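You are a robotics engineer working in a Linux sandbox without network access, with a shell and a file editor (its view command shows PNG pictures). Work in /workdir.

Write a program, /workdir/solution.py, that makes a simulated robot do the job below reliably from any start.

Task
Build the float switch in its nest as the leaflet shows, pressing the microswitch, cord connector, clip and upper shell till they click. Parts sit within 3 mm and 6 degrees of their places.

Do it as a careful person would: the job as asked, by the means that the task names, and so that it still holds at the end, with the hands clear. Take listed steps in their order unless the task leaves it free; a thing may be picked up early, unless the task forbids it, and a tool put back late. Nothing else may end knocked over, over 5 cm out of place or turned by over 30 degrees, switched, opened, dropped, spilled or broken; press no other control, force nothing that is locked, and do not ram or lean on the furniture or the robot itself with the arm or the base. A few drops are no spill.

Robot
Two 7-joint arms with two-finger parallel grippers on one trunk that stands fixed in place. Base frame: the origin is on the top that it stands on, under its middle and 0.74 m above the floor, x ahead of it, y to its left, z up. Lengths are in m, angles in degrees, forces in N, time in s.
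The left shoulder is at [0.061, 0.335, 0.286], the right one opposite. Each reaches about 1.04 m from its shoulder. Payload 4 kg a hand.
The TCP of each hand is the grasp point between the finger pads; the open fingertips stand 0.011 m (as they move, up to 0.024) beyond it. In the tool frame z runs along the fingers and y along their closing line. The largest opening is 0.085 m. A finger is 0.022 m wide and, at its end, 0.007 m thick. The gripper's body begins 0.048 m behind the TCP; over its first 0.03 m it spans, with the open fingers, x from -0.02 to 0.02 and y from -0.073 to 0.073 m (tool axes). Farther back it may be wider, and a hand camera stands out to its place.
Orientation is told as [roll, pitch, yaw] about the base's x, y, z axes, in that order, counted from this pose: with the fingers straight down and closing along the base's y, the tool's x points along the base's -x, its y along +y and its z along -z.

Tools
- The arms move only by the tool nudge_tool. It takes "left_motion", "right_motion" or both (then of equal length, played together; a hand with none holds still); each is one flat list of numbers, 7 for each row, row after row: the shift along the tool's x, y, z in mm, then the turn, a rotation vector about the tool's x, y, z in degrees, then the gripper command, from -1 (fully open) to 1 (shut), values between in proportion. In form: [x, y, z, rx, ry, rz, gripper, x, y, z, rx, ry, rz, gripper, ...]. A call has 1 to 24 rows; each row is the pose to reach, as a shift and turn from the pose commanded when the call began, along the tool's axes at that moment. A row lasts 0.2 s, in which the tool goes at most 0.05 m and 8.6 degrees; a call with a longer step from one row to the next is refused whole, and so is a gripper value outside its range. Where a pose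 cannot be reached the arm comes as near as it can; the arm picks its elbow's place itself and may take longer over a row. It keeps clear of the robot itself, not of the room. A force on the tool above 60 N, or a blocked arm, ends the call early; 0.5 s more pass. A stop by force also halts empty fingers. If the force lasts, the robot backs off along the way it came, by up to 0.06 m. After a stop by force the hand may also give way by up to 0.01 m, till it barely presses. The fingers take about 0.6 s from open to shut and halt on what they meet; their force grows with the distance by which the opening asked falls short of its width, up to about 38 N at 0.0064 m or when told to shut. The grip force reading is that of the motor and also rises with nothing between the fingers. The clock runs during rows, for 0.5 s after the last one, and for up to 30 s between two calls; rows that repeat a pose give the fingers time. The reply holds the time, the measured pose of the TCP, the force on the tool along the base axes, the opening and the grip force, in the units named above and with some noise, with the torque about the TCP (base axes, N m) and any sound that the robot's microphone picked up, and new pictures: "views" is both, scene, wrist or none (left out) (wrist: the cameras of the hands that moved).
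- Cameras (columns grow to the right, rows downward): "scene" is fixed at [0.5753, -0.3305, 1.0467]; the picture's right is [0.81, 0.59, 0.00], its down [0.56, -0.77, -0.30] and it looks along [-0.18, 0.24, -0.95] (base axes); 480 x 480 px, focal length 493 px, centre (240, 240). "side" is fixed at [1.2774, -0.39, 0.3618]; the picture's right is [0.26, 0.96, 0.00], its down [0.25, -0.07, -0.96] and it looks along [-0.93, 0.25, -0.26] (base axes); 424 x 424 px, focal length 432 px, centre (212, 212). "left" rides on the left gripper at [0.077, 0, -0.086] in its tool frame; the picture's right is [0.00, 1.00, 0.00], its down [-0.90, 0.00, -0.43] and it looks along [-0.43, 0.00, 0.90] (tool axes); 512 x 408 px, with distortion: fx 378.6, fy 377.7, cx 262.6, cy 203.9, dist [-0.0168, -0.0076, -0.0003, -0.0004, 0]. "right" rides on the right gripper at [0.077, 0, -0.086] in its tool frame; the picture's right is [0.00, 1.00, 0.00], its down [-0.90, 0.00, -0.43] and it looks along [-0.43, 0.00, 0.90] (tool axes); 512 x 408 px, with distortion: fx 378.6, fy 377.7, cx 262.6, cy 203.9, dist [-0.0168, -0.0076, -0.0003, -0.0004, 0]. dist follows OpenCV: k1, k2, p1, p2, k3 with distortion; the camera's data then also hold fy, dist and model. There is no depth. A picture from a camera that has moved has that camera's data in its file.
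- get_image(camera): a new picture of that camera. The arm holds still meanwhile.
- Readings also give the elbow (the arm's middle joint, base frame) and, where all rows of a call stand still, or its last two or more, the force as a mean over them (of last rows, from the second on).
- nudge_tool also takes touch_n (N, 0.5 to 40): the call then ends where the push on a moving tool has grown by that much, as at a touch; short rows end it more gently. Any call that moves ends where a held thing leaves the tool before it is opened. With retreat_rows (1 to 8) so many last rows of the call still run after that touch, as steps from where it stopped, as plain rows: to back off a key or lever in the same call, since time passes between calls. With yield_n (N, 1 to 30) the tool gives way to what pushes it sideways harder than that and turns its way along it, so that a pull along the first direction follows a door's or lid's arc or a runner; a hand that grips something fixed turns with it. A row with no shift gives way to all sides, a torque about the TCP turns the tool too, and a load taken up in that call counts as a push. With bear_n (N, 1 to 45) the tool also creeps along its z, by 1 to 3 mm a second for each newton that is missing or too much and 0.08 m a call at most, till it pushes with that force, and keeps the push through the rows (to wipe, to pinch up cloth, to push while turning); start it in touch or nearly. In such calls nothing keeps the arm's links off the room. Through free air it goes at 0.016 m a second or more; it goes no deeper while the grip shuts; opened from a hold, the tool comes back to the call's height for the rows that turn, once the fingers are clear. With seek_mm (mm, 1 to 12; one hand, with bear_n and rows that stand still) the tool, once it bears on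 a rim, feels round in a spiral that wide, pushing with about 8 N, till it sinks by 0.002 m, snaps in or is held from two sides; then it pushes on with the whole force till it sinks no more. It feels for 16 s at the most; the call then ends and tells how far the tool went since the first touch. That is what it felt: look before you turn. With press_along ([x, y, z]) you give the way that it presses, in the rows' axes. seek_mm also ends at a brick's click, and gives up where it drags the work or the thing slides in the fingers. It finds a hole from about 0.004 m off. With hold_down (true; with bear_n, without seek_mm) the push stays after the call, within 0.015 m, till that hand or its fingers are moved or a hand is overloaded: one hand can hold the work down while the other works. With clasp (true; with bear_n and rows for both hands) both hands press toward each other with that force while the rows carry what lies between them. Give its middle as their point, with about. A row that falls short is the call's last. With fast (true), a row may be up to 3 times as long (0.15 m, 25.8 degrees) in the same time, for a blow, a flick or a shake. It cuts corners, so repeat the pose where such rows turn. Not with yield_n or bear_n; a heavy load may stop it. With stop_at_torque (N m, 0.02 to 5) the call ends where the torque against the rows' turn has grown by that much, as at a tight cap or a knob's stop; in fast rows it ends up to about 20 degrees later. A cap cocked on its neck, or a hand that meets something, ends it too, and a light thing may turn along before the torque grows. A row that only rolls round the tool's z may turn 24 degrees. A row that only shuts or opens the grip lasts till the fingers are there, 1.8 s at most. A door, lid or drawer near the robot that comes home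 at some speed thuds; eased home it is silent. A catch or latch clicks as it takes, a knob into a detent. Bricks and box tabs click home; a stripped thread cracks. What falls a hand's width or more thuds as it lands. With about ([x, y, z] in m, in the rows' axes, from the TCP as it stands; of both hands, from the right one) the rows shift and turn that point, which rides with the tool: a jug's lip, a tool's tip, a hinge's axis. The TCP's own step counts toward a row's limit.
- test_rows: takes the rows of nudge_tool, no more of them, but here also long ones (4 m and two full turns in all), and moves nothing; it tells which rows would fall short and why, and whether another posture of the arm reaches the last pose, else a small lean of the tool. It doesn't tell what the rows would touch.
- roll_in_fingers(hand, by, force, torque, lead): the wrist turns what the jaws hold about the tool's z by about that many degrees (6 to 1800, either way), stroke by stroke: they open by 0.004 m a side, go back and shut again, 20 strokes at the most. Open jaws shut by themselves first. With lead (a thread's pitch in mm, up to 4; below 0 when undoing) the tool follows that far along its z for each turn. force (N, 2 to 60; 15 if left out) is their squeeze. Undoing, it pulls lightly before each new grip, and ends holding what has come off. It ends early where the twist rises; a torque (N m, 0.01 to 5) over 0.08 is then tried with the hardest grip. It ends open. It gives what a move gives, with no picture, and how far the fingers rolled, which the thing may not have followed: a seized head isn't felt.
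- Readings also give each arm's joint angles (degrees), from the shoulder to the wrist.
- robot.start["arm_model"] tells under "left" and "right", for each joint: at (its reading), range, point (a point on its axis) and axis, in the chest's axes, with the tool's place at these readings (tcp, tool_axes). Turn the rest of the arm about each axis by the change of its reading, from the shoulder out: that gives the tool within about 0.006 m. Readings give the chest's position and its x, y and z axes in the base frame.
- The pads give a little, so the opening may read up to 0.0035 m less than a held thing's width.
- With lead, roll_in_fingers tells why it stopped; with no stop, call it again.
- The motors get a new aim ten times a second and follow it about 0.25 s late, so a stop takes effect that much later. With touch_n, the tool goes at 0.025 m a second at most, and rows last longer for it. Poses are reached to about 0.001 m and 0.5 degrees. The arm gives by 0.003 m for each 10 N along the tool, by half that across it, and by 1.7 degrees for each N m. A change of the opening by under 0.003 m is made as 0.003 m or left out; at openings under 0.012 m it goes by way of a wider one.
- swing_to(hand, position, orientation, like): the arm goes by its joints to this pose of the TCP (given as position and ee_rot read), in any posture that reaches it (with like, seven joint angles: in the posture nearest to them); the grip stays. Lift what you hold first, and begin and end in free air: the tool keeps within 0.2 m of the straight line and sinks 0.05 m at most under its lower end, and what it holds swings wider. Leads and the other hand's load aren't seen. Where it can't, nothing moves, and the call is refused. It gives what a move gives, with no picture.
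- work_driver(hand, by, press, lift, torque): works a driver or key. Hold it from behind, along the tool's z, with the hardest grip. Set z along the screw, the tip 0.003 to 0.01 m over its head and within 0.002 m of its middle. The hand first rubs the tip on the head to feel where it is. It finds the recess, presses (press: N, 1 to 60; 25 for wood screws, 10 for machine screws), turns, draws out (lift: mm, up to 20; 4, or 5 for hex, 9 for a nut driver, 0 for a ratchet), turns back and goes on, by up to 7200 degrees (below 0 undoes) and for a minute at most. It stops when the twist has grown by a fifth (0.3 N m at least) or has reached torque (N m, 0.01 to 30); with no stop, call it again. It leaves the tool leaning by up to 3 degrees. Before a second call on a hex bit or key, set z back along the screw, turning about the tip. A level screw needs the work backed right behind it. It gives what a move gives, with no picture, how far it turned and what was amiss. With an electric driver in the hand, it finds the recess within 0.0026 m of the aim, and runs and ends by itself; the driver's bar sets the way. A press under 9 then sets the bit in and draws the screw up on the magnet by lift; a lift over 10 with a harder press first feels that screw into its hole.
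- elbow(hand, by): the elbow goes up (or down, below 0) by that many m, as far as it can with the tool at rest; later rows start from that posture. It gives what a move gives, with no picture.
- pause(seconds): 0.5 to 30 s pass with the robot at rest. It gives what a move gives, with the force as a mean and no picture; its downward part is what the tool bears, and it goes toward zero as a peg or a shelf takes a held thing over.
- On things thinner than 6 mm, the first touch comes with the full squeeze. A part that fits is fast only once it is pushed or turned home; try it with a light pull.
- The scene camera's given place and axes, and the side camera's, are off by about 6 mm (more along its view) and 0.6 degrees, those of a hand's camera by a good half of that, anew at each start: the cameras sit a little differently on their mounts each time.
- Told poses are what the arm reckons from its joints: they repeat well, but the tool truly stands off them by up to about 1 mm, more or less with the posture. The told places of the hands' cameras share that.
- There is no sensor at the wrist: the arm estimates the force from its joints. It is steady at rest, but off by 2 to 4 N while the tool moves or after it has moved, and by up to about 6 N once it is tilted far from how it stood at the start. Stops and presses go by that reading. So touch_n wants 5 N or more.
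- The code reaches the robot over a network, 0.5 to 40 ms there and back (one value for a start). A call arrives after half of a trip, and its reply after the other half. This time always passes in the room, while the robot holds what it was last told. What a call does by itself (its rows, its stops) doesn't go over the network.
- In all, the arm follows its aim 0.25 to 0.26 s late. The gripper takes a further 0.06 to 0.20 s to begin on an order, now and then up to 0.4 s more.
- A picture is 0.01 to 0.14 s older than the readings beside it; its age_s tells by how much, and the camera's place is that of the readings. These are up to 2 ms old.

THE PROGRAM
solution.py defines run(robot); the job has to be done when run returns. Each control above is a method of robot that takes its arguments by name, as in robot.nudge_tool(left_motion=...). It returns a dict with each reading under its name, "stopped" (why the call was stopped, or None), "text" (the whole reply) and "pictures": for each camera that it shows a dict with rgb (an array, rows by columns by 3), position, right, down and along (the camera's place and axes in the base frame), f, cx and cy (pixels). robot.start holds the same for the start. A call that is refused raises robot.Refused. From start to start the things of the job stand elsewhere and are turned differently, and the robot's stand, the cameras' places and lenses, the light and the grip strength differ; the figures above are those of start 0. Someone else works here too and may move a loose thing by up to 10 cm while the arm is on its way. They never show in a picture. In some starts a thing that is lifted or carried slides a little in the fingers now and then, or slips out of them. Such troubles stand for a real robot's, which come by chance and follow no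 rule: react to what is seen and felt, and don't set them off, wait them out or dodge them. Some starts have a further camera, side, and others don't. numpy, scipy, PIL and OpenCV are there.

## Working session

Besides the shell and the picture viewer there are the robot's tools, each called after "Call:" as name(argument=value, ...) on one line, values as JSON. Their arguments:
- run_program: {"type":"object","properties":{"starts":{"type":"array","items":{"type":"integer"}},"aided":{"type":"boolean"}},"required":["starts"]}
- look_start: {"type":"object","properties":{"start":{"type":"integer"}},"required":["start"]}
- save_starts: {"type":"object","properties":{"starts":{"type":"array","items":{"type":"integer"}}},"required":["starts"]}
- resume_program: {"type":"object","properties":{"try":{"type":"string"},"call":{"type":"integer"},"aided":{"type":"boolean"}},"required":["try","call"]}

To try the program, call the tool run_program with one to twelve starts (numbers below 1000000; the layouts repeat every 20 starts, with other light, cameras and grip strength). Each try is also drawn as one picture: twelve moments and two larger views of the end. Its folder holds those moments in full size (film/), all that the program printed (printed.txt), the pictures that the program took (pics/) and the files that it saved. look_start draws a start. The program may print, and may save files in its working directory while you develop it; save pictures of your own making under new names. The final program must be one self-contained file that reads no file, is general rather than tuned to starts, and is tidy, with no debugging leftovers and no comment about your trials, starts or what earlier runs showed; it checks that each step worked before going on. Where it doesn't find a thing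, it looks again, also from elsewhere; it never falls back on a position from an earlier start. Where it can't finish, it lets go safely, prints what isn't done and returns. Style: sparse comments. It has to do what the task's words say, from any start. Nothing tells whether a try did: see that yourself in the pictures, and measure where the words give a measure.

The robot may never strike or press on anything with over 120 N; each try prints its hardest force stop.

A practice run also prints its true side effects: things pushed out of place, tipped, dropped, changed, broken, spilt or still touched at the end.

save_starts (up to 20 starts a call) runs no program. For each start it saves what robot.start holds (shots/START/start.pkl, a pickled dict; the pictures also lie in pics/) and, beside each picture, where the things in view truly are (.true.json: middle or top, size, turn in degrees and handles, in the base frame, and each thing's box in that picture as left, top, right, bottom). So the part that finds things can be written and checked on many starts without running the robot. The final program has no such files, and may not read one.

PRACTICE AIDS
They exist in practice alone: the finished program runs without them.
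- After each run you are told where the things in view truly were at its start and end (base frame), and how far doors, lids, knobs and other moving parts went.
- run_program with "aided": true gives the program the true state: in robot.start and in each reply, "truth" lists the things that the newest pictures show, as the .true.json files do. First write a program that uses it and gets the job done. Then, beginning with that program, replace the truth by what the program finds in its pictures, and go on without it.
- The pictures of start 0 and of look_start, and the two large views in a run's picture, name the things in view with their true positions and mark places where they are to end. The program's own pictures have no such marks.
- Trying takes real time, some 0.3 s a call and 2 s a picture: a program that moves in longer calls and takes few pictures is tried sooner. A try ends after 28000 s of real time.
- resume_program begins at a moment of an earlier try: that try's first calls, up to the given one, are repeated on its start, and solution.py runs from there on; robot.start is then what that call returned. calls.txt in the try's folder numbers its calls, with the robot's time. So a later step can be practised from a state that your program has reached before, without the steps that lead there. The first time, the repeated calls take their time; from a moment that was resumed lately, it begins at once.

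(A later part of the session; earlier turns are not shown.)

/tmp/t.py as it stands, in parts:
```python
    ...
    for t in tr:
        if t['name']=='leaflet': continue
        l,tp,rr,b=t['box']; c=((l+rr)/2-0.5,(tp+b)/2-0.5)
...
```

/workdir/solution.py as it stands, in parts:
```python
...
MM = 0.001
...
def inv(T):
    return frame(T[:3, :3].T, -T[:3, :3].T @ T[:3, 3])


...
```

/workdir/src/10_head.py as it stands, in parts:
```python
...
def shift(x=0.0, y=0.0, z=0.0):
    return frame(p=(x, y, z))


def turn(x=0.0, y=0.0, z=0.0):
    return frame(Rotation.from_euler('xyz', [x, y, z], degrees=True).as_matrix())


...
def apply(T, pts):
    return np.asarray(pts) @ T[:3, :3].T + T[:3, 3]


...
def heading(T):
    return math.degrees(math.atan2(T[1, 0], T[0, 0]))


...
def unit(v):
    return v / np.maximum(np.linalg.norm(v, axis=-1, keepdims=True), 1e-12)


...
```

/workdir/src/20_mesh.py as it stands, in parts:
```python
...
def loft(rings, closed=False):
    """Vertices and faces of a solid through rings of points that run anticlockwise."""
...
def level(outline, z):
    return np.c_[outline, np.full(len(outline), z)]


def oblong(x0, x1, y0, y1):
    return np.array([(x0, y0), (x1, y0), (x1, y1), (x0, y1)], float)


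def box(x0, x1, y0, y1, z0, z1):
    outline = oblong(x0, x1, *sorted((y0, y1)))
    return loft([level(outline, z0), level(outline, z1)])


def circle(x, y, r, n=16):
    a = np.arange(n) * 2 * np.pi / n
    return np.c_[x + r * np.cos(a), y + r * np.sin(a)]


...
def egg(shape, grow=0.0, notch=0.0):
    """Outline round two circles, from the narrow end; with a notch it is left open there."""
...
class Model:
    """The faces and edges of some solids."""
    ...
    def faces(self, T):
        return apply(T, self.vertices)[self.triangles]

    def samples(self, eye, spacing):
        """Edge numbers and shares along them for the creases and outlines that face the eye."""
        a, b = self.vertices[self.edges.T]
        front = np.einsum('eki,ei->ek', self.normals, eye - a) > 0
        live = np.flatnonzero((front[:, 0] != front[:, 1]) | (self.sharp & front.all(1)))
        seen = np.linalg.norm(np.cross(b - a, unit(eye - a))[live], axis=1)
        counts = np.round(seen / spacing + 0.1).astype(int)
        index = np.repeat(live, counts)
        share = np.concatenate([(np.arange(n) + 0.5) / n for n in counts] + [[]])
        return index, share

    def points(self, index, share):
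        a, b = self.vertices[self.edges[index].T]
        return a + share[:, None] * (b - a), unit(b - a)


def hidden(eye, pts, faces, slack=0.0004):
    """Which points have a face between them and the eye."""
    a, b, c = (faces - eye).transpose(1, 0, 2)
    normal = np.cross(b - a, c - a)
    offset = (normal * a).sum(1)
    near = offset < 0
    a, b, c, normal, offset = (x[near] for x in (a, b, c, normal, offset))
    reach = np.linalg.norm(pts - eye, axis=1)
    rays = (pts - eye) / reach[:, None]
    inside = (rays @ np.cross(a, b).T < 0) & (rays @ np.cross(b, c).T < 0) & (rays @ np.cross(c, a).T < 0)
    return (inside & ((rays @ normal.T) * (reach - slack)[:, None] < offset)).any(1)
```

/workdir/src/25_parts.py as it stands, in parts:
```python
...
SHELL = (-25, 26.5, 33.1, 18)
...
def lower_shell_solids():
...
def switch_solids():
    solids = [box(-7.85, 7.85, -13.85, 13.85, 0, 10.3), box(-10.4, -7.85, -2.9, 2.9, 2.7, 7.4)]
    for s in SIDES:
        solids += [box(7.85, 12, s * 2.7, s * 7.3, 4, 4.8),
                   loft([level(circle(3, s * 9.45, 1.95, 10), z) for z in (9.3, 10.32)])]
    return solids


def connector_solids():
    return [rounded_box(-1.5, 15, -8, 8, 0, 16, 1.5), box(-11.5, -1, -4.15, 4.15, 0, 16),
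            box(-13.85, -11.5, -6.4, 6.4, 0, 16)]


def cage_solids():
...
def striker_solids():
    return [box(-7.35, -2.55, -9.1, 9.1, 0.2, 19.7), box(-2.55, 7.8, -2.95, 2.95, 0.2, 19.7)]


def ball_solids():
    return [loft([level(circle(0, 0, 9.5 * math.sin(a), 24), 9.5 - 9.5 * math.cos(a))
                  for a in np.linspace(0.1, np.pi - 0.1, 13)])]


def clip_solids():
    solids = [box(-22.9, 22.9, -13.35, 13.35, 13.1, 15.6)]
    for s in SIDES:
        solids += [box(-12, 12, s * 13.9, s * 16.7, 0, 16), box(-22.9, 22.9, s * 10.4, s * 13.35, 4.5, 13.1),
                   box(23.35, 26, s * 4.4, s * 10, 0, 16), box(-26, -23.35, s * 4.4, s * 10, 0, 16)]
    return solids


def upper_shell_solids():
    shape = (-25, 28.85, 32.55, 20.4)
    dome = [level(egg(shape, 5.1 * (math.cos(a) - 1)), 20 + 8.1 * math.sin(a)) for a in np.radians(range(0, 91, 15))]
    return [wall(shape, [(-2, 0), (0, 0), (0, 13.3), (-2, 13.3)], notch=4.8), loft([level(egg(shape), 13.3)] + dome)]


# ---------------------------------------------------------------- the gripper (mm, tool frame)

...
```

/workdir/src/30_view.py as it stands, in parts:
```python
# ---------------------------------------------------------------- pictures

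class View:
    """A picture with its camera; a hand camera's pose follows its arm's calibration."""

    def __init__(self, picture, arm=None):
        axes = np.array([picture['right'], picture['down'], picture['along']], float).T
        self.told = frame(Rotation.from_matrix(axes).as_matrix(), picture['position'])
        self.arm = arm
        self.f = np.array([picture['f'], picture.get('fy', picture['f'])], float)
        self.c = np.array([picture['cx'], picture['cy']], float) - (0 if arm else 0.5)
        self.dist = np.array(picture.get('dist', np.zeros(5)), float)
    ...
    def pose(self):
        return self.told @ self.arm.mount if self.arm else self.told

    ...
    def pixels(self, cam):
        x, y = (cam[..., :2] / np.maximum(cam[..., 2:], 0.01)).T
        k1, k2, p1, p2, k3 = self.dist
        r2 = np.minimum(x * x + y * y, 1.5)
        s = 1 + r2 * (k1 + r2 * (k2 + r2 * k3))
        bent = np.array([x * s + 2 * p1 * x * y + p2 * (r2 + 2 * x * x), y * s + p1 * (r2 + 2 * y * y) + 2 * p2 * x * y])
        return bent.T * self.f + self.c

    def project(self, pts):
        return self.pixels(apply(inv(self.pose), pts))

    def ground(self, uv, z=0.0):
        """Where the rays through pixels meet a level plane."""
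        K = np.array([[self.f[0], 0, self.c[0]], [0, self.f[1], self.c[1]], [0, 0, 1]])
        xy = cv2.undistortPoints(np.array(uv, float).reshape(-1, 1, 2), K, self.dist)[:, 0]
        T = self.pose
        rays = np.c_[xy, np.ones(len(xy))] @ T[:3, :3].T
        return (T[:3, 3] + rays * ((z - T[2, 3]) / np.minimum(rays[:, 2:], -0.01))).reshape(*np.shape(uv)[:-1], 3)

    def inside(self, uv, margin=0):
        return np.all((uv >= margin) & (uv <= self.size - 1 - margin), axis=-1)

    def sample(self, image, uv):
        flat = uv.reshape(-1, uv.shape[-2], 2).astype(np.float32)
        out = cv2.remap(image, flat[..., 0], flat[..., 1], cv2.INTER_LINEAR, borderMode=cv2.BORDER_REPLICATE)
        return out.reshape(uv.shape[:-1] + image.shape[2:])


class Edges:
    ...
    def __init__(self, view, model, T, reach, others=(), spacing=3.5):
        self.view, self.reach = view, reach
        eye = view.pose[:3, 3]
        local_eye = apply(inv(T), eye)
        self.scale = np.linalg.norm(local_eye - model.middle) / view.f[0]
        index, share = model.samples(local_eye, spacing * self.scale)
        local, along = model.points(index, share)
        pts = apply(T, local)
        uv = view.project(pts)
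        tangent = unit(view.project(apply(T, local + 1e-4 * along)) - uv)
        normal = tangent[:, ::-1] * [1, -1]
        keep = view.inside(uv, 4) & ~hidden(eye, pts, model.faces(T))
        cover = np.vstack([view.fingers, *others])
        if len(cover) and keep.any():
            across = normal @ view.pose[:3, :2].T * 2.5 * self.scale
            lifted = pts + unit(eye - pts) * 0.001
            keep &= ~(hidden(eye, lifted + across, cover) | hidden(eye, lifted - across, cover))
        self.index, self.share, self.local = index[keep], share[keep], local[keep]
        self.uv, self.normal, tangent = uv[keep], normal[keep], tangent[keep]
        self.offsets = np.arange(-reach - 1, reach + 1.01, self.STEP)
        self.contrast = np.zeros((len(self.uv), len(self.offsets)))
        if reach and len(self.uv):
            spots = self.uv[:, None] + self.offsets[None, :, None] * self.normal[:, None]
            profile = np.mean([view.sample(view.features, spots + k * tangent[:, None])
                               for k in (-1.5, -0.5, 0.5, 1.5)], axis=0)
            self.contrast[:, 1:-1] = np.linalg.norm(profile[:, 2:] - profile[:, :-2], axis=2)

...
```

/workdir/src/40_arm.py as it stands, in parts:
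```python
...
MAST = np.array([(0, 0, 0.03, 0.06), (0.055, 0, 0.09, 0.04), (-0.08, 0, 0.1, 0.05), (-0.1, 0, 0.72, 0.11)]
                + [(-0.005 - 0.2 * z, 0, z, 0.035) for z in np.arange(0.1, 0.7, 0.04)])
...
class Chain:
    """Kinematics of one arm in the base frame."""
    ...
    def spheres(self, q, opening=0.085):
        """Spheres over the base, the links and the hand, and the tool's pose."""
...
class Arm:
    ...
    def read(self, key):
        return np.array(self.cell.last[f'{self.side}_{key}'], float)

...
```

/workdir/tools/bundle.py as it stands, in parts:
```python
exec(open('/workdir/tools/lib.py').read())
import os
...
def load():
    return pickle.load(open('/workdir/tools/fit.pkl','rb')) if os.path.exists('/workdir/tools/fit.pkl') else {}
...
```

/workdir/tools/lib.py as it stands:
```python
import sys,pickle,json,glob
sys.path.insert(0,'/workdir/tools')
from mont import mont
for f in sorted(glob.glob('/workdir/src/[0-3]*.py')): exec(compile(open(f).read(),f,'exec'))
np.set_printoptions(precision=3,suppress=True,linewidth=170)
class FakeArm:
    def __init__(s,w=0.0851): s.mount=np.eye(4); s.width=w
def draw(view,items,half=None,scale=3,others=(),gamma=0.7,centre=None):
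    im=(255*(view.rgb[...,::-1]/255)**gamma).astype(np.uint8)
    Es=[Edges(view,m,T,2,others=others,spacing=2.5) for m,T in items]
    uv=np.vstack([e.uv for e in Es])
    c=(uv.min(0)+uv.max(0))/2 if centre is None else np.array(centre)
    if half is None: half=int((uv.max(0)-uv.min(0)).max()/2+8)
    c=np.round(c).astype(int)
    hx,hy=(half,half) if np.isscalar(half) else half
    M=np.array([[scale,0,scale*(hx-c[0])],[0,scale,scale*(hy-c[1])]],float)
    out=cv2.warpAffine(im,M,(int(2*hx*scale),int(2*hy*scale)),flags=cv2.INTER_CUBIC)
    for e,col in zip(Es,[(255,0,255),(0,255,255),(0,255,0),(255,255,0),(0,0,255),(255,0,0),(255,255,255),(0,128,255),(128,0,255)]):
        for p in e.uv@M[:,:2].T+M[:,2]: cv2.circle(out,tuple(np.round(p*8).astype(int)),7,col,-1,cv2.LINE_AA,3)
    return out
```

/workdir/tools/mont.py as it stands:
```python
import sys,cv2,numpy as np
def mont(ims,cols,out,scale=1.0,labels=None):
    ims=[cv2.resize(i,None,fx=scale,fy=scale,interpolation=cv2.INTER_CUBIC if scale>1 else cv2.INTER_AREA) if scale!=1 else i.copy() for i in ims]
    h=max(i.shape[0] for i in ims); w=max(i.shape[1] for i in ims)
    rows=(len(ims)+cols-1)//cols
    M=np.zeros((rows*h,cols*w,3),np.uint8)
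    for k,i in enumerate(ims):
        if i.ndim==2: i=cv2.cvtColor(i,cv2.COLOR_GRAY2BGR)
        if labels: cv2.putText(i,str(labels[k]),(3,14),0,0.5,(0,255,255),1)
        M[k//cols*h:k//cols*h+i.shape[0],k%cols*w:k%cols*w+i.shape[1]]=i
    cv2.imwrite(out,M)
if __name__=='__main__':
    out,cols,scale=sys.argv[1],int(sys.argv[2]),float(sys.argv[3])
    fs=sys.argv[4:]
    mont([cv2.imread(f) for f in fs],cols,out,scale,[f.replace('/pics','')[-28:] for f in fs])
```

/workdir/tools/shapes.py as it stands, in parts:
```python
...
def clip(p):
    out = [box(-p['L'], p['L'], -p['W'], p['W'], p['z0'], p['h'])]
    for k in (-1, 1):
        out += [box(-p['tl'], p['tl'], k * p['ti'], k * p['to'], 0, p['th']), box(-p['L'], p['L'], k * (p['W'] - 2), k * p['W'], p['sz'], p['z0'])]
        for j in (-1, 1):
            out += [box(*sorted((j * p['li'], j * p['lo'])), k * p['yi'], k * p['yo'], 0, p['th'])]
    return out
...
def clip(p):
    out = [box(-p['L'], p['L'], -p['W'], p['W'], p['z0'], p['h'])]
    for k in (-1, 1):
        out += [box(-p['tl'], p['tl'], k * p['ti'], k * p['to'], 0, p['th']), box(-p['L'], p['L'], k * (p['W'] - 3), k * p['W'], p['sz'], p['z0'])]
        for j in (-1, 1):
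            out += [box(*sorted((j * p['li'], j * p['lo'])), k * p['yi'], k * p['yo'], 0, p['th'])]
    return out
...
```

View /workdir/view/a.png

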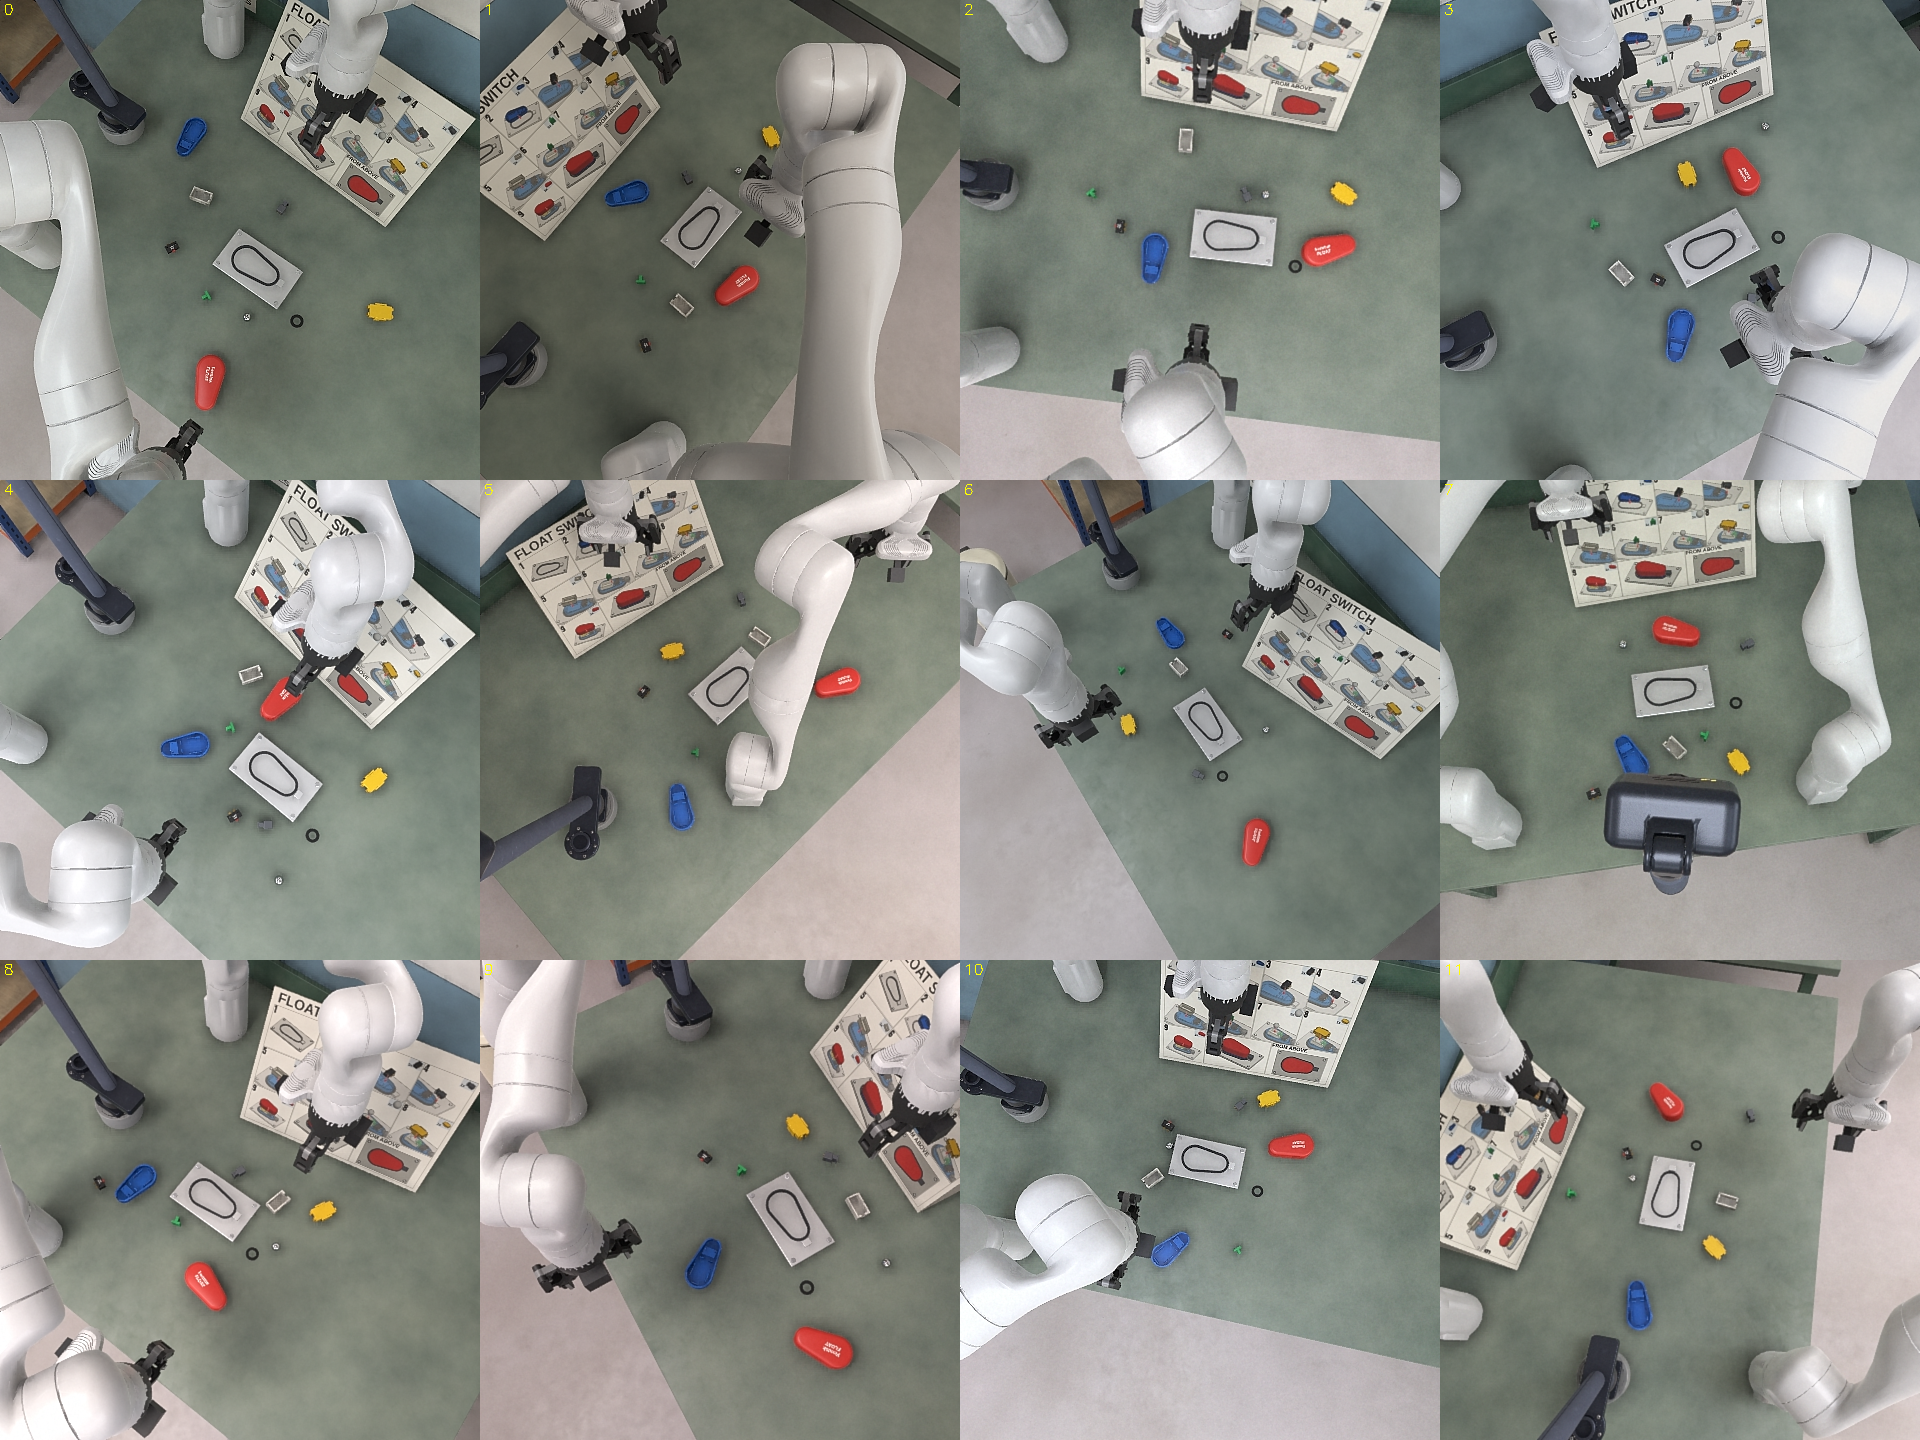

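```bash
cd /workdir; sed -i "s/if t\['name'\]=='leaflet': continue/if t['name']=='leaflet' or 'box' not in t: continue/; s#view/a.png#view/c.png#" /tmp/t.py; python3 /tmp/t.py
```

```text
table
    [[4.76, 4.83, 4.91], [-0.08, -0.05, -0.03], [-0.12, -0.1, -0.08]]
lower shell
    [[-0.41, -0.29, -0.16], [-0.6, -0.49, -0.42], [0.65, 0.68, 0.71]]
ball cage
    [[0.1, 0.15, 0.21], [0.08, 0.09, 0.09], [0.03, 0.04, 0.05]]
striker
    [[-0.45, -0.23, -0.1], [-0.88, -0.74, -0.67], [-0.43, -0.37, -0.35]]
steel ball
    [[0.15, 0.24, 0.38], [0.06, 0.07, 0.09], [0.07, 0.08, 0.09]]
microswitch
    [[-0.41, -0.29, -0.24], [0.1, 0.1, 0.12], [0.05, 0.08, 0.08]]
cord connector
    [[-0.22, -0.18, -0.13], [0.04, 0.05, 0.06], [0.12, 0.13, 0.14]]
cage clip
    [[0.07, 0.12, 0.15], [0.26, 0.27, 0.28], [-1.22, -1.16, -1.05]]
upper shell
    [[-0.17, 0.02, 0.18], [0.57, 0.83, 1.01], [0.0, 0.03, 0.05]]
```

View /workdir/view/c.png

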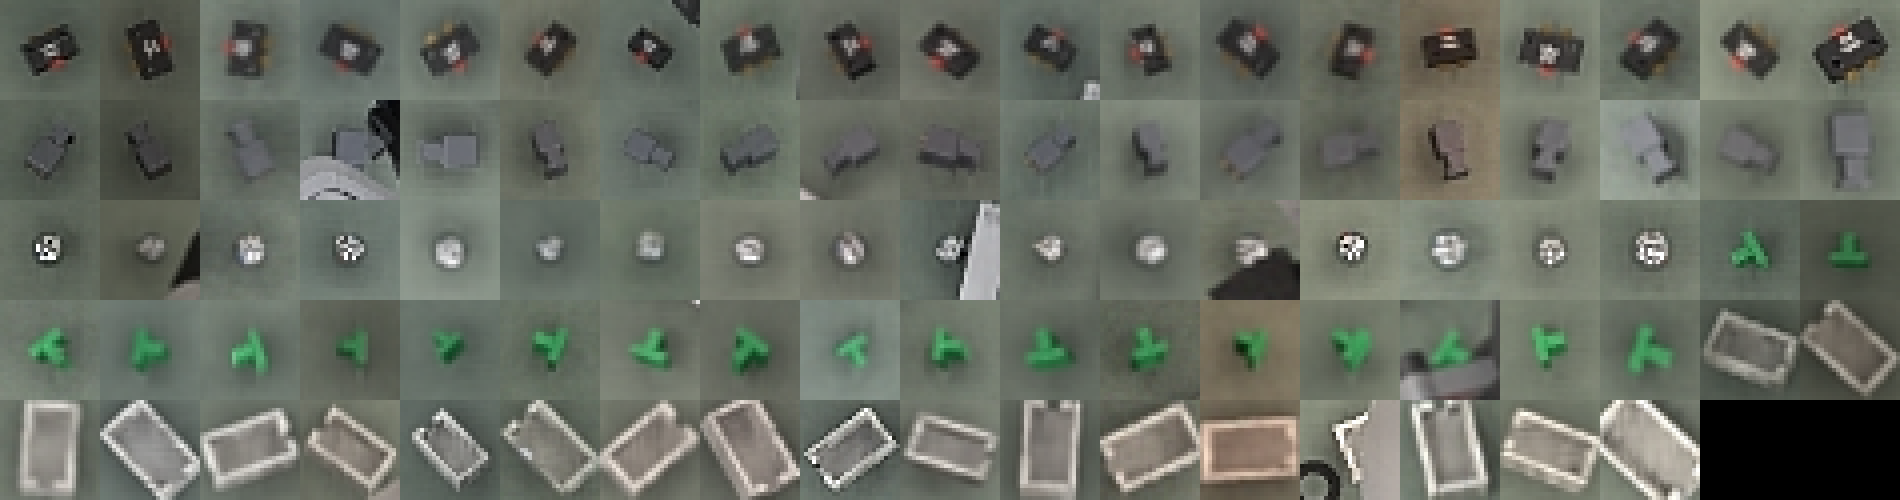

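```bash
cd /workdir; cat > src/35_chart.py <<'E'
class Chart:
    """A picture laid flat on the bench, as brightness, redness and blueness relative to the bench's own."""
    CELL = 0.002

    def __init__(self, view, spheres, faces=()):
        corners = view.ground(oblong(0, view.size[0], 0, view.size[1]))[:, :2]
        self.origin = np.clip(corners.min(0), (-0.25, -0.9), (1.0, 0.6))
        far = np.clip(corners.max(0), self.origin + 0.05, (1.1, 0.7))
        x, y = np.meshgrid(*(np.arange(a, b, self.CELL) for a, b in zip(self.origin, far)))
        pts = np.dstack([x, y, np.full(x.shape, 0.009)])
        uv = view.project(pts.reshape(-1, 3)).reshape(*x.shape, 2)
        self.known = view.inside(uv, 2) & (view.sample(view.covered(spheres, faces), uv) == 0)
        coarse = self.CELL * view.f[0] / max(view.pose[2, 3], 0.05)
        rgb = cv2.GaussianBlur(view.rgb, (0, 0), 0.45 * coarse) if coarse > 1.5 else view.rgb
        colour = log_colour(view.sample(rgb, uv))
        bench = bench_colour(colour[self.known])
        plain = self.known & (np.linalg.norm((colour - bench) * [0.08, 1, 1], axis=2) < 0.05)
        self.colour = colour - bench - self.mean(colour - bench, plain, 0.018, 0.02)
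        self.odd = np.clip(np.linalg.norm(self.colour * [0.25, 1, 1], axis=2) / 0.05 - 1, 0, 1)
        self.pts = pts

    def mean(self, image, where, size, floor=1e-3):
        w = where.astype(np.float32)
        total, weight = (cv2.GaussianBlur(m, (0, 0), size / self.CELL) for m in (image * w[..., None], w))
        return total / (weight + floor)[..., None]

    def band(self, image, inner, outer):
        """The mean of an image over a ring round each cell, and how much of that ring is in sight."""
        n = int(outer / self.CELL) + 1
        r = np.hypot(*np.mgrid[-n:n + 1, -n:n + 1]) * self.CELL
        kernel = ((r >= inner) & (r <= outer)).astype(np.float32)
        w = self.known.astype(np.float32)[..., None]
        sums = cv2.filter2D(np.dstack([np.atleast_3d(image) * w, w]), -1, kernel / kernel.sum(),
                            borderType=cv2.BORDER_CONSTANT)
        return sums[..., :-1] / (sums[..., -1:] + 1e-3), sums[..., -1]

    def spots(self, part):
        """Places that look like a part, as (misfit, position), the likeliest first."""
        core, seen = self.band(self.colour, 0, part.core)
        around, seen_around = self.band(self.odd, part.radius + 0.004, part.radius + 0.01)
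        misfit = part.mismatch(core) + (4 * around[..., 0]) ** 2 + 6 * (1 - seen) + 2 * (1 - seen_around)
        misfit = cv2.GaussianBlur(np.where(seen > 0.3, misfit, 50).astype(np.float32), (0, 0), 0.6)
        lowest = (misfit == ndimage.minimum_filter(misfit, int(2 * part.radius / self.CELL) + 7)) & (misfit < 16)
        found = []
        for row, column in zip(*np.nonzero(lowest)):
            near = np.linalg.norm(self.pts - self.pts[row, column], axis=2) < part.radius
            w = np.exp((misfit[row, column] - misfit[near]) / 3)
            found.append((float(misfit[row, column]), w @ self.pts[near] / w.sum() * [1, 1, 0]))
        return sorted(found, key=lambda spot: spot[0])

    def pattern(self, image, patches, yaws, allowed=True):
        """Where weighted polygons (mm) best match an image that runs from -1 to 1: a pose and a score."""
        image = (image * self.known).astype(np.float32)
        n = int(max(np.linalg.norm(p, axis=1).max() for p, _ in patches) * MM / self.CELL) + 1
        best = (None, -1.0)
        for yaw in yaws:
            kernel = np.zeros((2 * n + 1, 2 * n + 1), np.float32)
            for polygon, weight in patches:
                corners = polygon @ turn(z=yaw)[:2, :2].T * MM / self.CELL + n
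                cv2.fillPoly(kernel, [np.round(corners * 16).astype(np.int32)], weight, shift=4)
            score = cv2.filter2D(image, -1, kernel / np.abs(kernel).sum(), borderType=cv2.BORDER_CONSTANT) * allowed
            if score.max() > best[1]:
                x, y, _ = self.pts.reshape(-1, 3)[score.argmax()]
                best = (shift(x, y) @ turn(z=yaw), float(score.max()))
        return best

    def nest(self):
        bright = np.clip(self.colour[..., 0] / 0.12 - 1.2, -1, 1)
        patches = [(oblong(-92, 102, -62, 62), -1), (oblong(-80, 90, -50, 50), 1), (egg(SHELL, 7), -2), (egg(SHELL), 0)]
        T, _ = self.pattern(bright, patches, range(0, 360, 8))
        return self.pattern(bright, patches, heading(T) + np.r_[-6:7:2, 174:187:2])

    def leaflet(self, nest):
        """The middle of the leaflet's foot, with +y toward its back."""
        light, red, blue = np.moveaxis(self.colour, 2, 0)
        paper = np.clip(np.minimum(light / 0.12 - 1.2, (0.055 - blue) / 0.02), -1, 1)
        patches = [(oblong(-230, 230, -25, 15), -1), (oblong(-210, 210, 0, 15), 1.7)]
        near = np.linalg.norm(self.pts - nest[:3, 3], axis=2) < 0.5
        T, _ = self.pattern(paper, patches, range(0, 360, 4), near)
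        return self.pattern(paper, patches, heading(T) + np.arange(-3, 4), near)


E
python3 - <<'E'
s=open('/workdir/src/30_view.py').read()
s=s.replace('''class View:
''','''def log_colour(rgb):
    r, g, b = np.moveaxis(np.log(rgb + 8), -1, 0)
    return np.stack([(r + g + b) / 3, r - g, b - g], axis=-1).astype(np.float32)


def bench_colour(colours):
    """The bench is the greenest large surface in a picture."""
    if len(colours) < 50:
        return np.zeros(3, np.float32)
    grey = colours[:, 1] + colours[:, 2]
    bench = np.median(colours[grey <= np.percentile(grey, 50)], axis=0)
    off = np.linalg.norm(colours[:, 1:] - bench[1:], axis=1)
    return np.median(colours[off <= max(0.05, off.min())], axis=0)


class View:
''')
s=s.replace('''    def sample(self, image, uv):''','''    def covered(self, spheres=(), faces=()):
        """A mask of the pixels behind the fingers, some spheres and some triangles."""
        mask = np.zeros(self.size[::-1], np.uint8)
        for *centre, radius in spheres:
            x, y, z = apply(inv(self.pose), centre)
            if z > radius and math.hypot(x, y) < 1.2 * z:
                uv = self.project([centre])[0]
                cv2.circle(mask, (int(uv[0]), int(uv[1])), int(self.f[0] * radius * math.hypot(x, y, z) / z ** 2), 1, -1)
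        triangles = np.vstack([self.fingers, *faces])
        cam = apply(inv(self.pose), triangles.reshape(-1, 3))
        uv = np.clip(self.pixels(cam), -3000, 3000).reshape(-1, 3, 2)
        for corners in uv[(cam[:, 2].reshape(-1, 3) > 0.01).all(1)]:
            cv2.fillConvexPoly(mask, np.round(corners).astype(np.int32), 1)
        return cv2.dilate(mask, np.ones((3, 3))).astype(np.float32)

    def sample(self, image, uv):''')
s=s.replace('''        index, share = model.samples(local_eye, spacing * self.scale)
        local, along = model.points(index, share)
''','''        local, along = model.outline(local_eye, spacing * self.scale)
''')
s=s.replace('''        self.index, self.share, self.local = index[keep], share[keep], local[keep]
        self.uv, self.normal, tangent = uv[keep], normal[keep], tangent[keep]
''','''        self.local, self.uv, self.normal, tangent = local[keep], uv[keep], normal[keep], tangent[keep]
''')
open('/workdir/src/30_view.py','w').write(s)
s=open('/workdir/src/20_mesh.py').read()
i=s.index('    def samples('); j=s.index('def hidden(')
s=s[:i]+'''    def outline(self, eye, spacing):
        """Points along the creases and outlines that face the eye, and their directions."""
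        a, b = self.vertices[self.edges.T]
        front = np.einsum('eki,ei->ek', self.normals, eye - a) > 0
        live = np.flatnonzero((front[:, 0] != front[:, 1]) | (self.sharp & front.all(1)))
        seen = np.linalg.norm(np.cross(b - a, unit(eye - a))[live], axis=1)
        counts = np.round(seen / spacing + 0.1).astype(int)
        index = np.repeat(live, counts)
        share = np.concatenate([(np.arange(n) + 0.5) / n for n in counts] + [[]])
        return a[index] + share[:, None] * (b - a)[index], unit(b - a)[index]


class MirrorBall(Model):
    """A polished ball shows its outline and, more clearly, the horizon that it mirrors."""

    def __init__(self, radius):
        self.radius = radius * MM
        super().__init__([loft([level(circle(0, 0, radius * math.sin(a), 12), radius * (1 - math.cos(a)))
                                for a in np.linspace(0.1, np.pi - 0.1, 9)])])

    def outline(self, eye, spacing):
        sight = unit(eye - self.middle)
        side = unit(np.cross(sight, [0.1, 1, 0]))
        ring = circle(0, 0, 1, max(12, int(5 * self.radius / spacing)))
        curves = [ring @ [side, np.cross(sight, side)], unit(sight + level(ring, -0.03))]
        along = [unit(np.roll(c, -1, axis=0) - np.roll(c, 1, axis=0)) for c in curves]
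        return self.middle + self.radius * np.vstack(curves), np.vstack(along)


'''+s[j:]
open('/workdir/src/20_mesh.py','w').write(s)
s=open('/workdir/src/25_parts.py').read()
i=s.index('def ball_solids'); j=s.index('def clip_solids')
s=s[:i]+s[j:]
s=s.replace('''# ---------------------------------------------------------------- the gripper''','''class Part:
    """A part, where it belongs in the lower shell, how it is held and how it looks."""

    def __init__(self, name, model, place, grip, width, colour, core, snaps=False, turns=(0,)):
        self.name, self.model, self.snaps, self.turns = name, model, snaps, turns
        self.place = shift(place[0] * MM, 0, place[1] * MM)
        self.grip = np.array([grip[0], 0, grip[1]]) * MM
        self.width, self.core = width * MM, core * MM
        self.colour = np.array(colour)
        self.radius = np.linalg.norm(model.vertices[:, :2], axis=1).max()
        self.pose = None

    def mismatch(self, colour):
        strength = np.linalg.norm(self.colour[1:])
        slack = np.array([0.09 + 0.25 * strength, 0.015 + 0.22 * strength, 0.015 + 0.22 * strength])
        return (((colour - self.colour) / slack) ** 2).sum(-1)


def leaflet_parts():
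    """The parts in the leaflet's order."""
    return [
        Part('lower shell', Model(lower_shell_solids()), (0, 0), (-25, 6.5), 53, (-0.3, -0.5, 0.66), 17),
        Part('microswitch', Model(switch_solids()), (23.15, 9), (0, 5), 27.7, (-0.42, 0.11, 0.07), 9, snaps=True),
        Part('cord connector', Model(connector_solids()), (56.1, 5.5), (5, 4), 16, (-0.18, 0.05, 0.12), 7, snaps=True),
        Part('ball cage', Model(cage_solids()), (-17.9, 3), (0, 10.8), 27, (0.2, 0.08, 0.04), 14),
        Part('striker', Model(striker_solids()), (3.5, 5.3), (-5, 14.5), 18.2, (-0.25, -0.6, -0.32), 5),
        Part('steel ball', MirrorBall(9.5), (-21, 5.3), (0, 7), 19, (0.25, 0.07, 0.08), 5, turns=range(0, 360, 15)),
        Part('clip', Model(clip_solids()), (-17.9, 12), (0, 5), 33.4, (0.1, 0.27, -1.15), 12, snaps=True, turns=(0, 180)),
        Part('upper shell', Model(upper_shell_solids()), (0, 9), (-25, 6), 57.7, (-0.05, 1.0, 0.03), 17, snaps=True)]


# ---------------------------------------------------------------- the gripper''')
open('/workdir/src/25_parts.py','w').write(s)
E
cat > tools/t_chart.py <<'E'
exec(open('/workdir/tools/lib.py').read())
exec(open('/workdir/src/40_arm.py').read())
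import time
parts=leaflet_parts(); ims=[]; NEST={}
for s in range(20):
    if s==16: continue
    r=pickle.load(open(f'shots/{s}/start.pkl','rb'))
    v=View(r['pictures']['scene']); tr={t['name'].replace('cage clip','clip'):t for t in json.load(open(f'shots/{s}/pics/000_scene.true.json'))['things']}
    sp=np.vstack([MAST]+[x for k in('left','right') for x in Chain(r,k).spheres(np.array(r[k+'_joint angles']))[:3]])
    t0=time.time()
    c=Chart(v,sp); N,ns=c.nest(); L,ls=c.leaflet(N)
    t=tr['leaflet']; Lt=shift(*t['centre'][:2],0)@turn(z=t['yaw'])@shift(y=-0.0965); E=inv(Lt)@L
    c=Chart(v,sp,[Model([box(-80,90,-50,50,0,8)]).faces(N),Model([box(-212,212,-2,297,-1,0)]).faces(L@turn(x=63.2))])
    out=[]; errs=[]
    for p in parts:
        sp_=c.spots(p); ds=[np.linalg.norm(x[:2]-tr[p.name]['centre'][:2]) for m,x in sp_]
        k=[i for i,d in enumerate(ds) if d<0.035]
        if k: errs.append(sp_[k[0]][1][:2]-tr[p.name]['centre'][:2])
        other=[m for (m,x),d in zip(sp_,ds) if d>=0.035]
        out.append((f'{sp_[k[0]][0]:4.1f}' if k else '  - ' if 'box' in tr[p.name] else ' hid')+'/'+(f'{other[0]:4.1f}' if other else '    '))
    e=np.median(errs,0); NEST[s]=shift(*-e)@N
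    print(f'{s:2d}',N[:2,3],round(heading(N)),f'{ns:.2f} leaf',(E[:2,3]*1000).round(),round(heading(E)),f'{ls:.2f}',*out,(e*1000).round(),np.abs(errs-e).max().round(3),round(time.time()-t0,1))
    im=np.clip(128+c.colour[...,[2,0,1]]*[400,150,400],0,255).astype(np.uint8); im[~c.known]=0; ims.append(im[::-1].copy())
mont(ims[:12],4,'view/c.png',0.6)
pickle.dump(NEST,open('tools/nests.pkl','wb'))
E
python3 tools/t_chart.py
```

```text
 0 [ 0.448 -0.097] 0 0.90 leaf [-11.   6.] 0 0.82  0.3/14.2  0.5/ 5.6  0.1/ 4.5  0.1/ 2.3  0.1/      0.6/ 2.7  0.1/      0.2/15.7 [-6.  6.] 0.006 11.8
 1 [ 0.444 -0.098] 0 0.87 leaf [-10.   1.] 0 0.64  0.2/      0.5/ 4.3  0.1/ 5.3  0.1/ 1.3  0.2/      4.0/ 3.2  0.9/      0.2/     [-8.  2.] 0.012 10.8
 2 [ 0.516 -0.039] 0 0.86 leaf [11. 16.] 1 0.72  0.3/      0.5/ 5.4  0.6/ 3.6  0.2/ 2.6  0.2/14.7  1.0/ 3.1  0.1/      0.4/     [13. 14.] 0.008 8.7
 3 [ 0.504 -0.043] 0 0.86 leaf [2. 6.] 0 0.93  0.5/      0.2/ 6.6   - / 4.2  0.2/ 1.3  0.3/15.1  0.6/ 3.4  0.1/      0.2/     [3. 9.] 0.009 8.5
 4 [ 0.508 -0.063] 0 0.81 leaf [  6. -14.] 0 0.58  0.2/15.3  0.2/ 6.0  0.7/ 3.6  0.0/ 2.5  0.2/      0.6/ 2.3  0.0/      0.3/     [  6. -12.] 0.011 8.7
 5 [ 0.286 -0.28 ] -46 0.54 leaf [-1.  2.] -1 0.81  0.2/      0.3/ 5.0  0.2/ 4.8   - / 2.6  0.1/      hid/ 2.8  0.1/      0.5/     [2. 6.] 0.011 7.5
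 6 [ 0.504 -0.042] 0 0.82 leaf [7. 7.] 0 0.81  0.2/13.2  1.0/ 6.7  0.4/ 4.3  0.5/ 3.2  0.3/      0.9/ 3.5  0.3/      0.1/13.9 [ 2. 10.] 0.006 14.2
 7 [ 0.302 -0.05 ] -90 0.58 leaf [-6.  2.] 0 0.69   - /14.1   - / 5.1  0.1/ 5.1   - / 4.3   - /14.7  0.5/ 2.9   - /      0.2/     [6. 4.] 0.002 7.4
 8 [ 0.302 -0.047] 0 0.81 leaf [-4.  1.] 0 0.60  0.1/      0.5/ 6.2  0.2/ 4.3  0.0/ 2.4  0.2/      0.9/ 2.2  0.1/      0.2/16.0 [-1.  5.] 0.004 11.0
 9 [ 0.504 -0.048] 0 0.86 leaf [2. 1.] 0 0.59  0.0/15.2  0.3/ 4.6  0.2/ 2.9  0.2/ 3.4  0.5/      0.4/ 3.4  0.2/      0.1/15.6 [2. 5.] 0.004 11.7
10 [ 0.46  -0.063] 0 0.79 leaf [  1. -19.] 0 0.85  1.7/14.5  0.4/ 6.2  0.3/ 3.5  0.1/ 2.7  0.5/15.8  1.9/ 2.2  0.1/      0.0/     [  6. -13.] 0.014 14.8
11 [ 0.388 -0.056] 0 0.81 leaf [-16. -12.] 0 0.89  0.2/      0.8/ 3.7  0.3/ 4.7  0.0/ 2.1  0.6/14.6  1.3/ 2.7  0.7/      0.4/15.5 [-15.  -6.] 0.005 12.9
12 [ 0.29  -0.147] -90 0.80 leaf [-216.  134.] -92 0.70  0.3/      0.5/ 5.4  0.1/ 4.7  0.1/ 3.5  0.3/      1.5/ 2.6  0.1/      0.5/ 7.9 [-10.   5.] 0.004 8.3
13 [ 0.459 -0.047] 0 0.86 leaf [6. 1.] 0 0.62  0.0/      0.7/ 4.2  0.2/ 4.6  0.0/ 2.3  0.7/12.0   - / 2.4  0.0/      0.2/15.2 [5. 2.] 0.004 12.2
14 [ 0.508 -0.054] 0 0.85 leaf [10. -3.] 1 0.63  0.1/      0.5/ 3.3  0.6/ 6.4  0.1/ 3.7  0.5/14.8  hid/ 3.7  0.1/      0.1/15.6 [ 6. -4.] 0.004 12.3
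15 [ 0.21  -0.214] -46 0.87 leaf [-2. -2.] 0 0.82  0.2/      0.3/10.2   - / 4.3   - / 2.7  0.4/14.7  1.0/ 3.0  3.2/      0.1/     [-3.  1.] 0.012 7.8
17 [ 0.412 -0.112] 0 0.78 leaf [ 12. -13.] -1 0.54  0.2/      0.2/ 3.7  0.6/ 2.7  0.0/ 2.1   - /      0.4/ 2.6  2.3/      0.1/     [  8. -10.] 0.004 7.3
18 [ 0.296 -0.152] -90 0.88 leaf [-1. -2.] 0 0.63  0.2/      0.6/ 5.3  0.3/ 3.6  0.0/ 2.3  0.3/14.9  0.2/ 3.1  0.3/      0.2/15.9 [-4. -0.] 0.005 7.1
19 [ 0.515 -0.106] 0 0.85 leaf [ 13. -10.] 0 0.60  0.2/      0.4/ 3.6  0.1/ 4.8  0.1/ 4.4  0.2/      0.5/ 2.3  0.1/      0.2/     [11. -6.] 0.005 4.2
```

```bash
cd /workdir; python3 - <<'E'
s=open('/workdir/src/35_chart.py').read()
i=s.index('        found = []\n'); j=s.index('    def nest(self)')
s=s[:i]+'''        found = []
        for row, column in zip(*np.nonzero(lowest)):
            n = int(part.radius / self.CELL)
            near = np.s_[max(row - n, 0):row + n + 1, max(column - n, 0):column + n + 1]
            w = np.exp((misfit[row, column] - misfit[near]) / 3)
            found.append((float(misfit[row, column]), np.tensordot(w, self.pts[near]) / w.sum() * [1, 1, 0]))
        return sorted(found, key=lambda spot: spot[0])

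    def pattern(self, image, patches, yaws, allowed=lambda pts, yaw: True):
        """Where weighted polygons (mm) best match an image that runs from -1 to 1: a pose and a score."""
        image = cv2.blur((image * self.known).astype(np.float32), (2, 2))[::2, ::2]
        pts, cell = self.pts[::2, ::2], 2 * self.CELL / MM
        n = int(max(np.linalg.norm(p, axis=1).max() for p, _ in patches) / cell) + 1
        best = (np.eye(4), -1.0)
        for yaw in yaws:
            kernel = np.zeros((4 * (2 * n + 1),) * 2, np.float32)
            for polygon, weight in patches:
                corners = 4 * (polygon @ turn(z=yaw)[:2, :2].T / cell + n) + 1.5
                cv2.fillPoly(kernel, [np.round(corners).astype(np.int32)], weight)
            kernel = cv2.resize(kernel, (2 * n + 1,) * 2, interpolation=cv2.INTER_AREA)
            score = cv2.filter2D(image, -1, kernel / np.abs(kernel).sum(), borderType=cv2.BORDER_CONSTANT)
            score = score * allowed(pts, yaw)
            if score.max() > best[1]:
                x, y, _ = pts.reshape(-1, 3)[score.argmax()]
                best = (shift(x, y) @ turn(z=yaw), float(score.max()))
        return best

'''+s[j:]
i=s.index("        near = np.linalg.norm(self.pts - nest")
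s=s[:i]+'''
        def faces_nest(pts, yaw):
            across, depth = np.moveaxis((pts - nest[:3, 3]) @ turn(z=yaw)[:3, :2], 2, 0)
            return (0.06 < depth) & (depth < 0.45) & (np.abs(across) < 0.35)

        T, _ = self.pattern(paper, patches, range(0, 360, 4), faces_nest)
        return self.pattern(paper, patches, heading(T) + np.arange(-3, 4), faces_nest)


'''
s=s.replace('''        total, weight = (cv2.GaussianBlur(m, (0, 0), size / self.CELL) for m in (image * w[..., None], w))
        return total / (weight + floor)[..., None]''','''        total, weight = (cv2.GaussianBlur(m, (0, 0), size / self.CELL) for m in (image * w[..., None], w))
        return total / (weight + floor)[..., None]''')
open('/workdir/src/35_chart.py','w').write(s)
E
sed -i 's/sp=np.vstack(\[MAST\]+/sp=np.vstack([MAST[MAST[:,2]<0.7]]+/' tools/t_chart.py
python3 -m cProfile -s tottime tools/t_chart.py | cut -c1-170 | head -36
```

```text
 0 [ 0.45  -0.095] 0 0.88 leaf [-7.  6.] 0 0.84  0.3/14.2  0.5/ 5.6  0.1/ 4.5  0.1/ 2.3  0.1/      0.6/ 2.7  0.1/      0.2/15.7 [-6.  5.] 0.005 2.7
 1 [ 0.446 -0.096] -2 0.84 leaf [-8.  2.] 0 0.66  0.2/      0.5/ 4.3  0.1/ 5.3  0.1/ 1.3  0.2/      4.0/ 3.2  0.9/      0.2/     [-9.  2.] 0.012 2.6
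 2 [ 0.518 -0.037] -2 0.83 leaf [11. 18.] 1 0.73  0.3/      0.5/ 5.4  0.6/ 3.6  0.2/ 2.6  0.2/14.8  1.0/ 3.1  0.1/      0.4/     [12. 14.] 0.007 1.5
 3 [ 0.504 -0.041] -2 0.85 leaf [2. 8.] 0 0.93  0.5/      0.2/ 6.6   - / 4.2  0.2/ 1.3  0.3/15.1  0.6/ 3.4  0.1/      0.2/     [2. 8.] 0.007 2.3
 4 [ 0.51  -0.063] 0 0.85 leaf [  6. -14.] 0 0.60  0.2/15.3  0.2/ 6.0  0.7/ 3.6  0.0/ 2.5  0.2/      0.6/ 2.3  0.0/      0.3/     [  6. -12.] 0.011 2.5
 5 [ 0.286 -0.278] -46 0.53 leaf [-7.  4.] -1 0.83  0.3/      0.3/ 5.0  0.2/ 4.8   - / 2.6  0.1/15.8  hid/ 2.8  0.1/      0.5/     [2. 6.] 0.011 1.9
 6 [ 0.506 -0.04 ] 0 0.89 leaf [7. 7.] 0 0.84  0.2/13.2  1.0/ 6.7  0.4/ 4.3  0.5/ 3.2  0.3/      0.9/ 3.5  0.3/      0.1/13.9 [ 2. 10.] 0.005 2.8
 7 [ 0.306 -0.05 ] -92 0.83 leaf [-8.  4.] 0 0.70  0.5/13.9  0.2/ 2.6  0.1/ 2.7  0.0/ 4.3  0.3/14.7  0.5/ 2.9  0.2/      0.2/     [6. 3.] 0.011 1.9
 8 [ 0.302 -0.047] 0 0.86 leaf [-0.  2.] 0 0.61  0.1/      0.5/ 6.2  0.2/ 4.3  0.0/ 2.4  0.2/      0.9/ 2.2  0.1/      0.2/16.0 [-1.  5.] 0.004 2.4
 9 [ 0.506 -0.046] -2 0.89 leaf [4. 2.] 0 0.61  0.0/15.2  0.3/ 4.6  0.2/ 2.9  0.2/ 3.4  0.5/      0.4/ 3.4  0.2/      0.1/15.6 [2. 5.] 0.003 2.4
10 [ 0.458 -0.063] 0 0.85 leaf [  3. -17.] 0 0.90  1.7/14.5  0.4/ 6.2  0.3/ 3.5  0.1/ 2.7  0.5/15.8  2.0/ 2.2  0.1/      0.0/     [  6. -13.] 0.013 2.6
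11 [ 0.39  -0.056] 0 0.83 leaf [-16. -10.] 0 0.91  0.2/      0.8/ 3.7  0.3/ 4.7  0.0/ 2.1  0.6/14.6  1.3/ 2.7  0.7/      0.4/15.6 [-15.  -6.] 0.004 2.5
12 [ 0.29  -0.147] -90 0.86 leaf [-15. -11.] 0 0.69  0.3/      0.5/ 5.4  0.1/ 4.7  0.1/ 2.2  0.3/      1.5/ 2.7  0.1/      0.4/15.6 [-10.   6.] 0.004 1.8
13 [ 0.461 -0.045] -2 0.83 leaf [4. 1.] 0 0.63  0.0/      0.7/ 4.2  0.2/ 4.6  0.0/ 2.3  0.7/11.9   - / 2.4  0.0/      0.2/15.2 [5. 2.] 0.004 2.3
14 [ 0.51  -0.054] 0 0.84 leaf [ 9. -3.] 0 0.66  0.1/      0.5/ 3.3  0.6/ 6.4  0.1/ 3.7  0.5/14.8  hid/ 3.7  0.1/      0.1/15.6 [ 6. -3.] 0.004 2.5
15 [ 0.212 -0.212] -46 0.84 leaf [-0. -0.] 0 0.83  0.2/      0.3/10.2   - / 4.3   - / 2.7  0.4/14.7  1.0/ 3.0  3.1/      0.1/     [-3.  1.] 0.012 1.7
17 [ 0.414 -0.112] 0 0.83 leaf [113. -13.] -1 0.55  0.2/      0.2/ 3.7  0.6/ 2.7  0.0/ 2.1   - /      0.4/ 2.6  2.3/      0.1/     [  8. -11.] 0.005 1.7
18 [ 0.296 -0.15 ] -88 0.80 leaf [-1.  0.] 1 0.64  0.2/      0.6/ 5.3  0.3/ 3.6  0.0/ 4.0  0.3/15.0  0.2/ 3.1  0.3/      0.2/15.9 [-4.  1.] 0.005 1.4
19 [ 0.517 -0.106] 0 0.88 leaf [19. -9.] 0 0.60  0.2/      0.4/ 3.6  0.1/ 4.8  0.1/ 4.4  0.2/      0.5/ 2.3  0.1/      0.2/     [11. -6.] 0.005 1.0
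         1639927 function calls (1623710 primitive calls) in 41.788 seconds

   Ordered by: internal time

   ncalls  tottime  percall  cumtime  percall filename:lineno(function)
     3268   24.199    0.007   24.199    0.007 {filter2D}
     1843    3.772    0.002    4.114    0.002 35_chart.py:83(faces_nest)
    22584    1.736    0.000    1.736    0.000 {method 'reduce' of 'numpy.ufunc' objects}
      304    1.052    0.003   10.751    0.035 35_chart.py:27(band)
      152    1.023    0.007    1.982    0.013 25_parts.py:76(mismatch)
      266    0.896    0.003    0.896    0.003 {GaussianBlur}
     3588    0.749    0.000    0.772    0.000 30_view.py:50(pixels)
      152    0.688    0.005   14.568    0.096 35_chart.py:37(spots)
      304    0.653    0.002    0.653    0.002 {built-in method scipy.ndimage._nd_image.min_or_max_filter1d}
       38    0.616    0.016    4.755    0.125 35_chart.py:5(__init__)
      380    0.582    0.002    0.585    0.002 _shape_base_impl.py:676(dstack)
     7350    0.567    0.000    0.572    0.000 10_head.py:44(apply)
```

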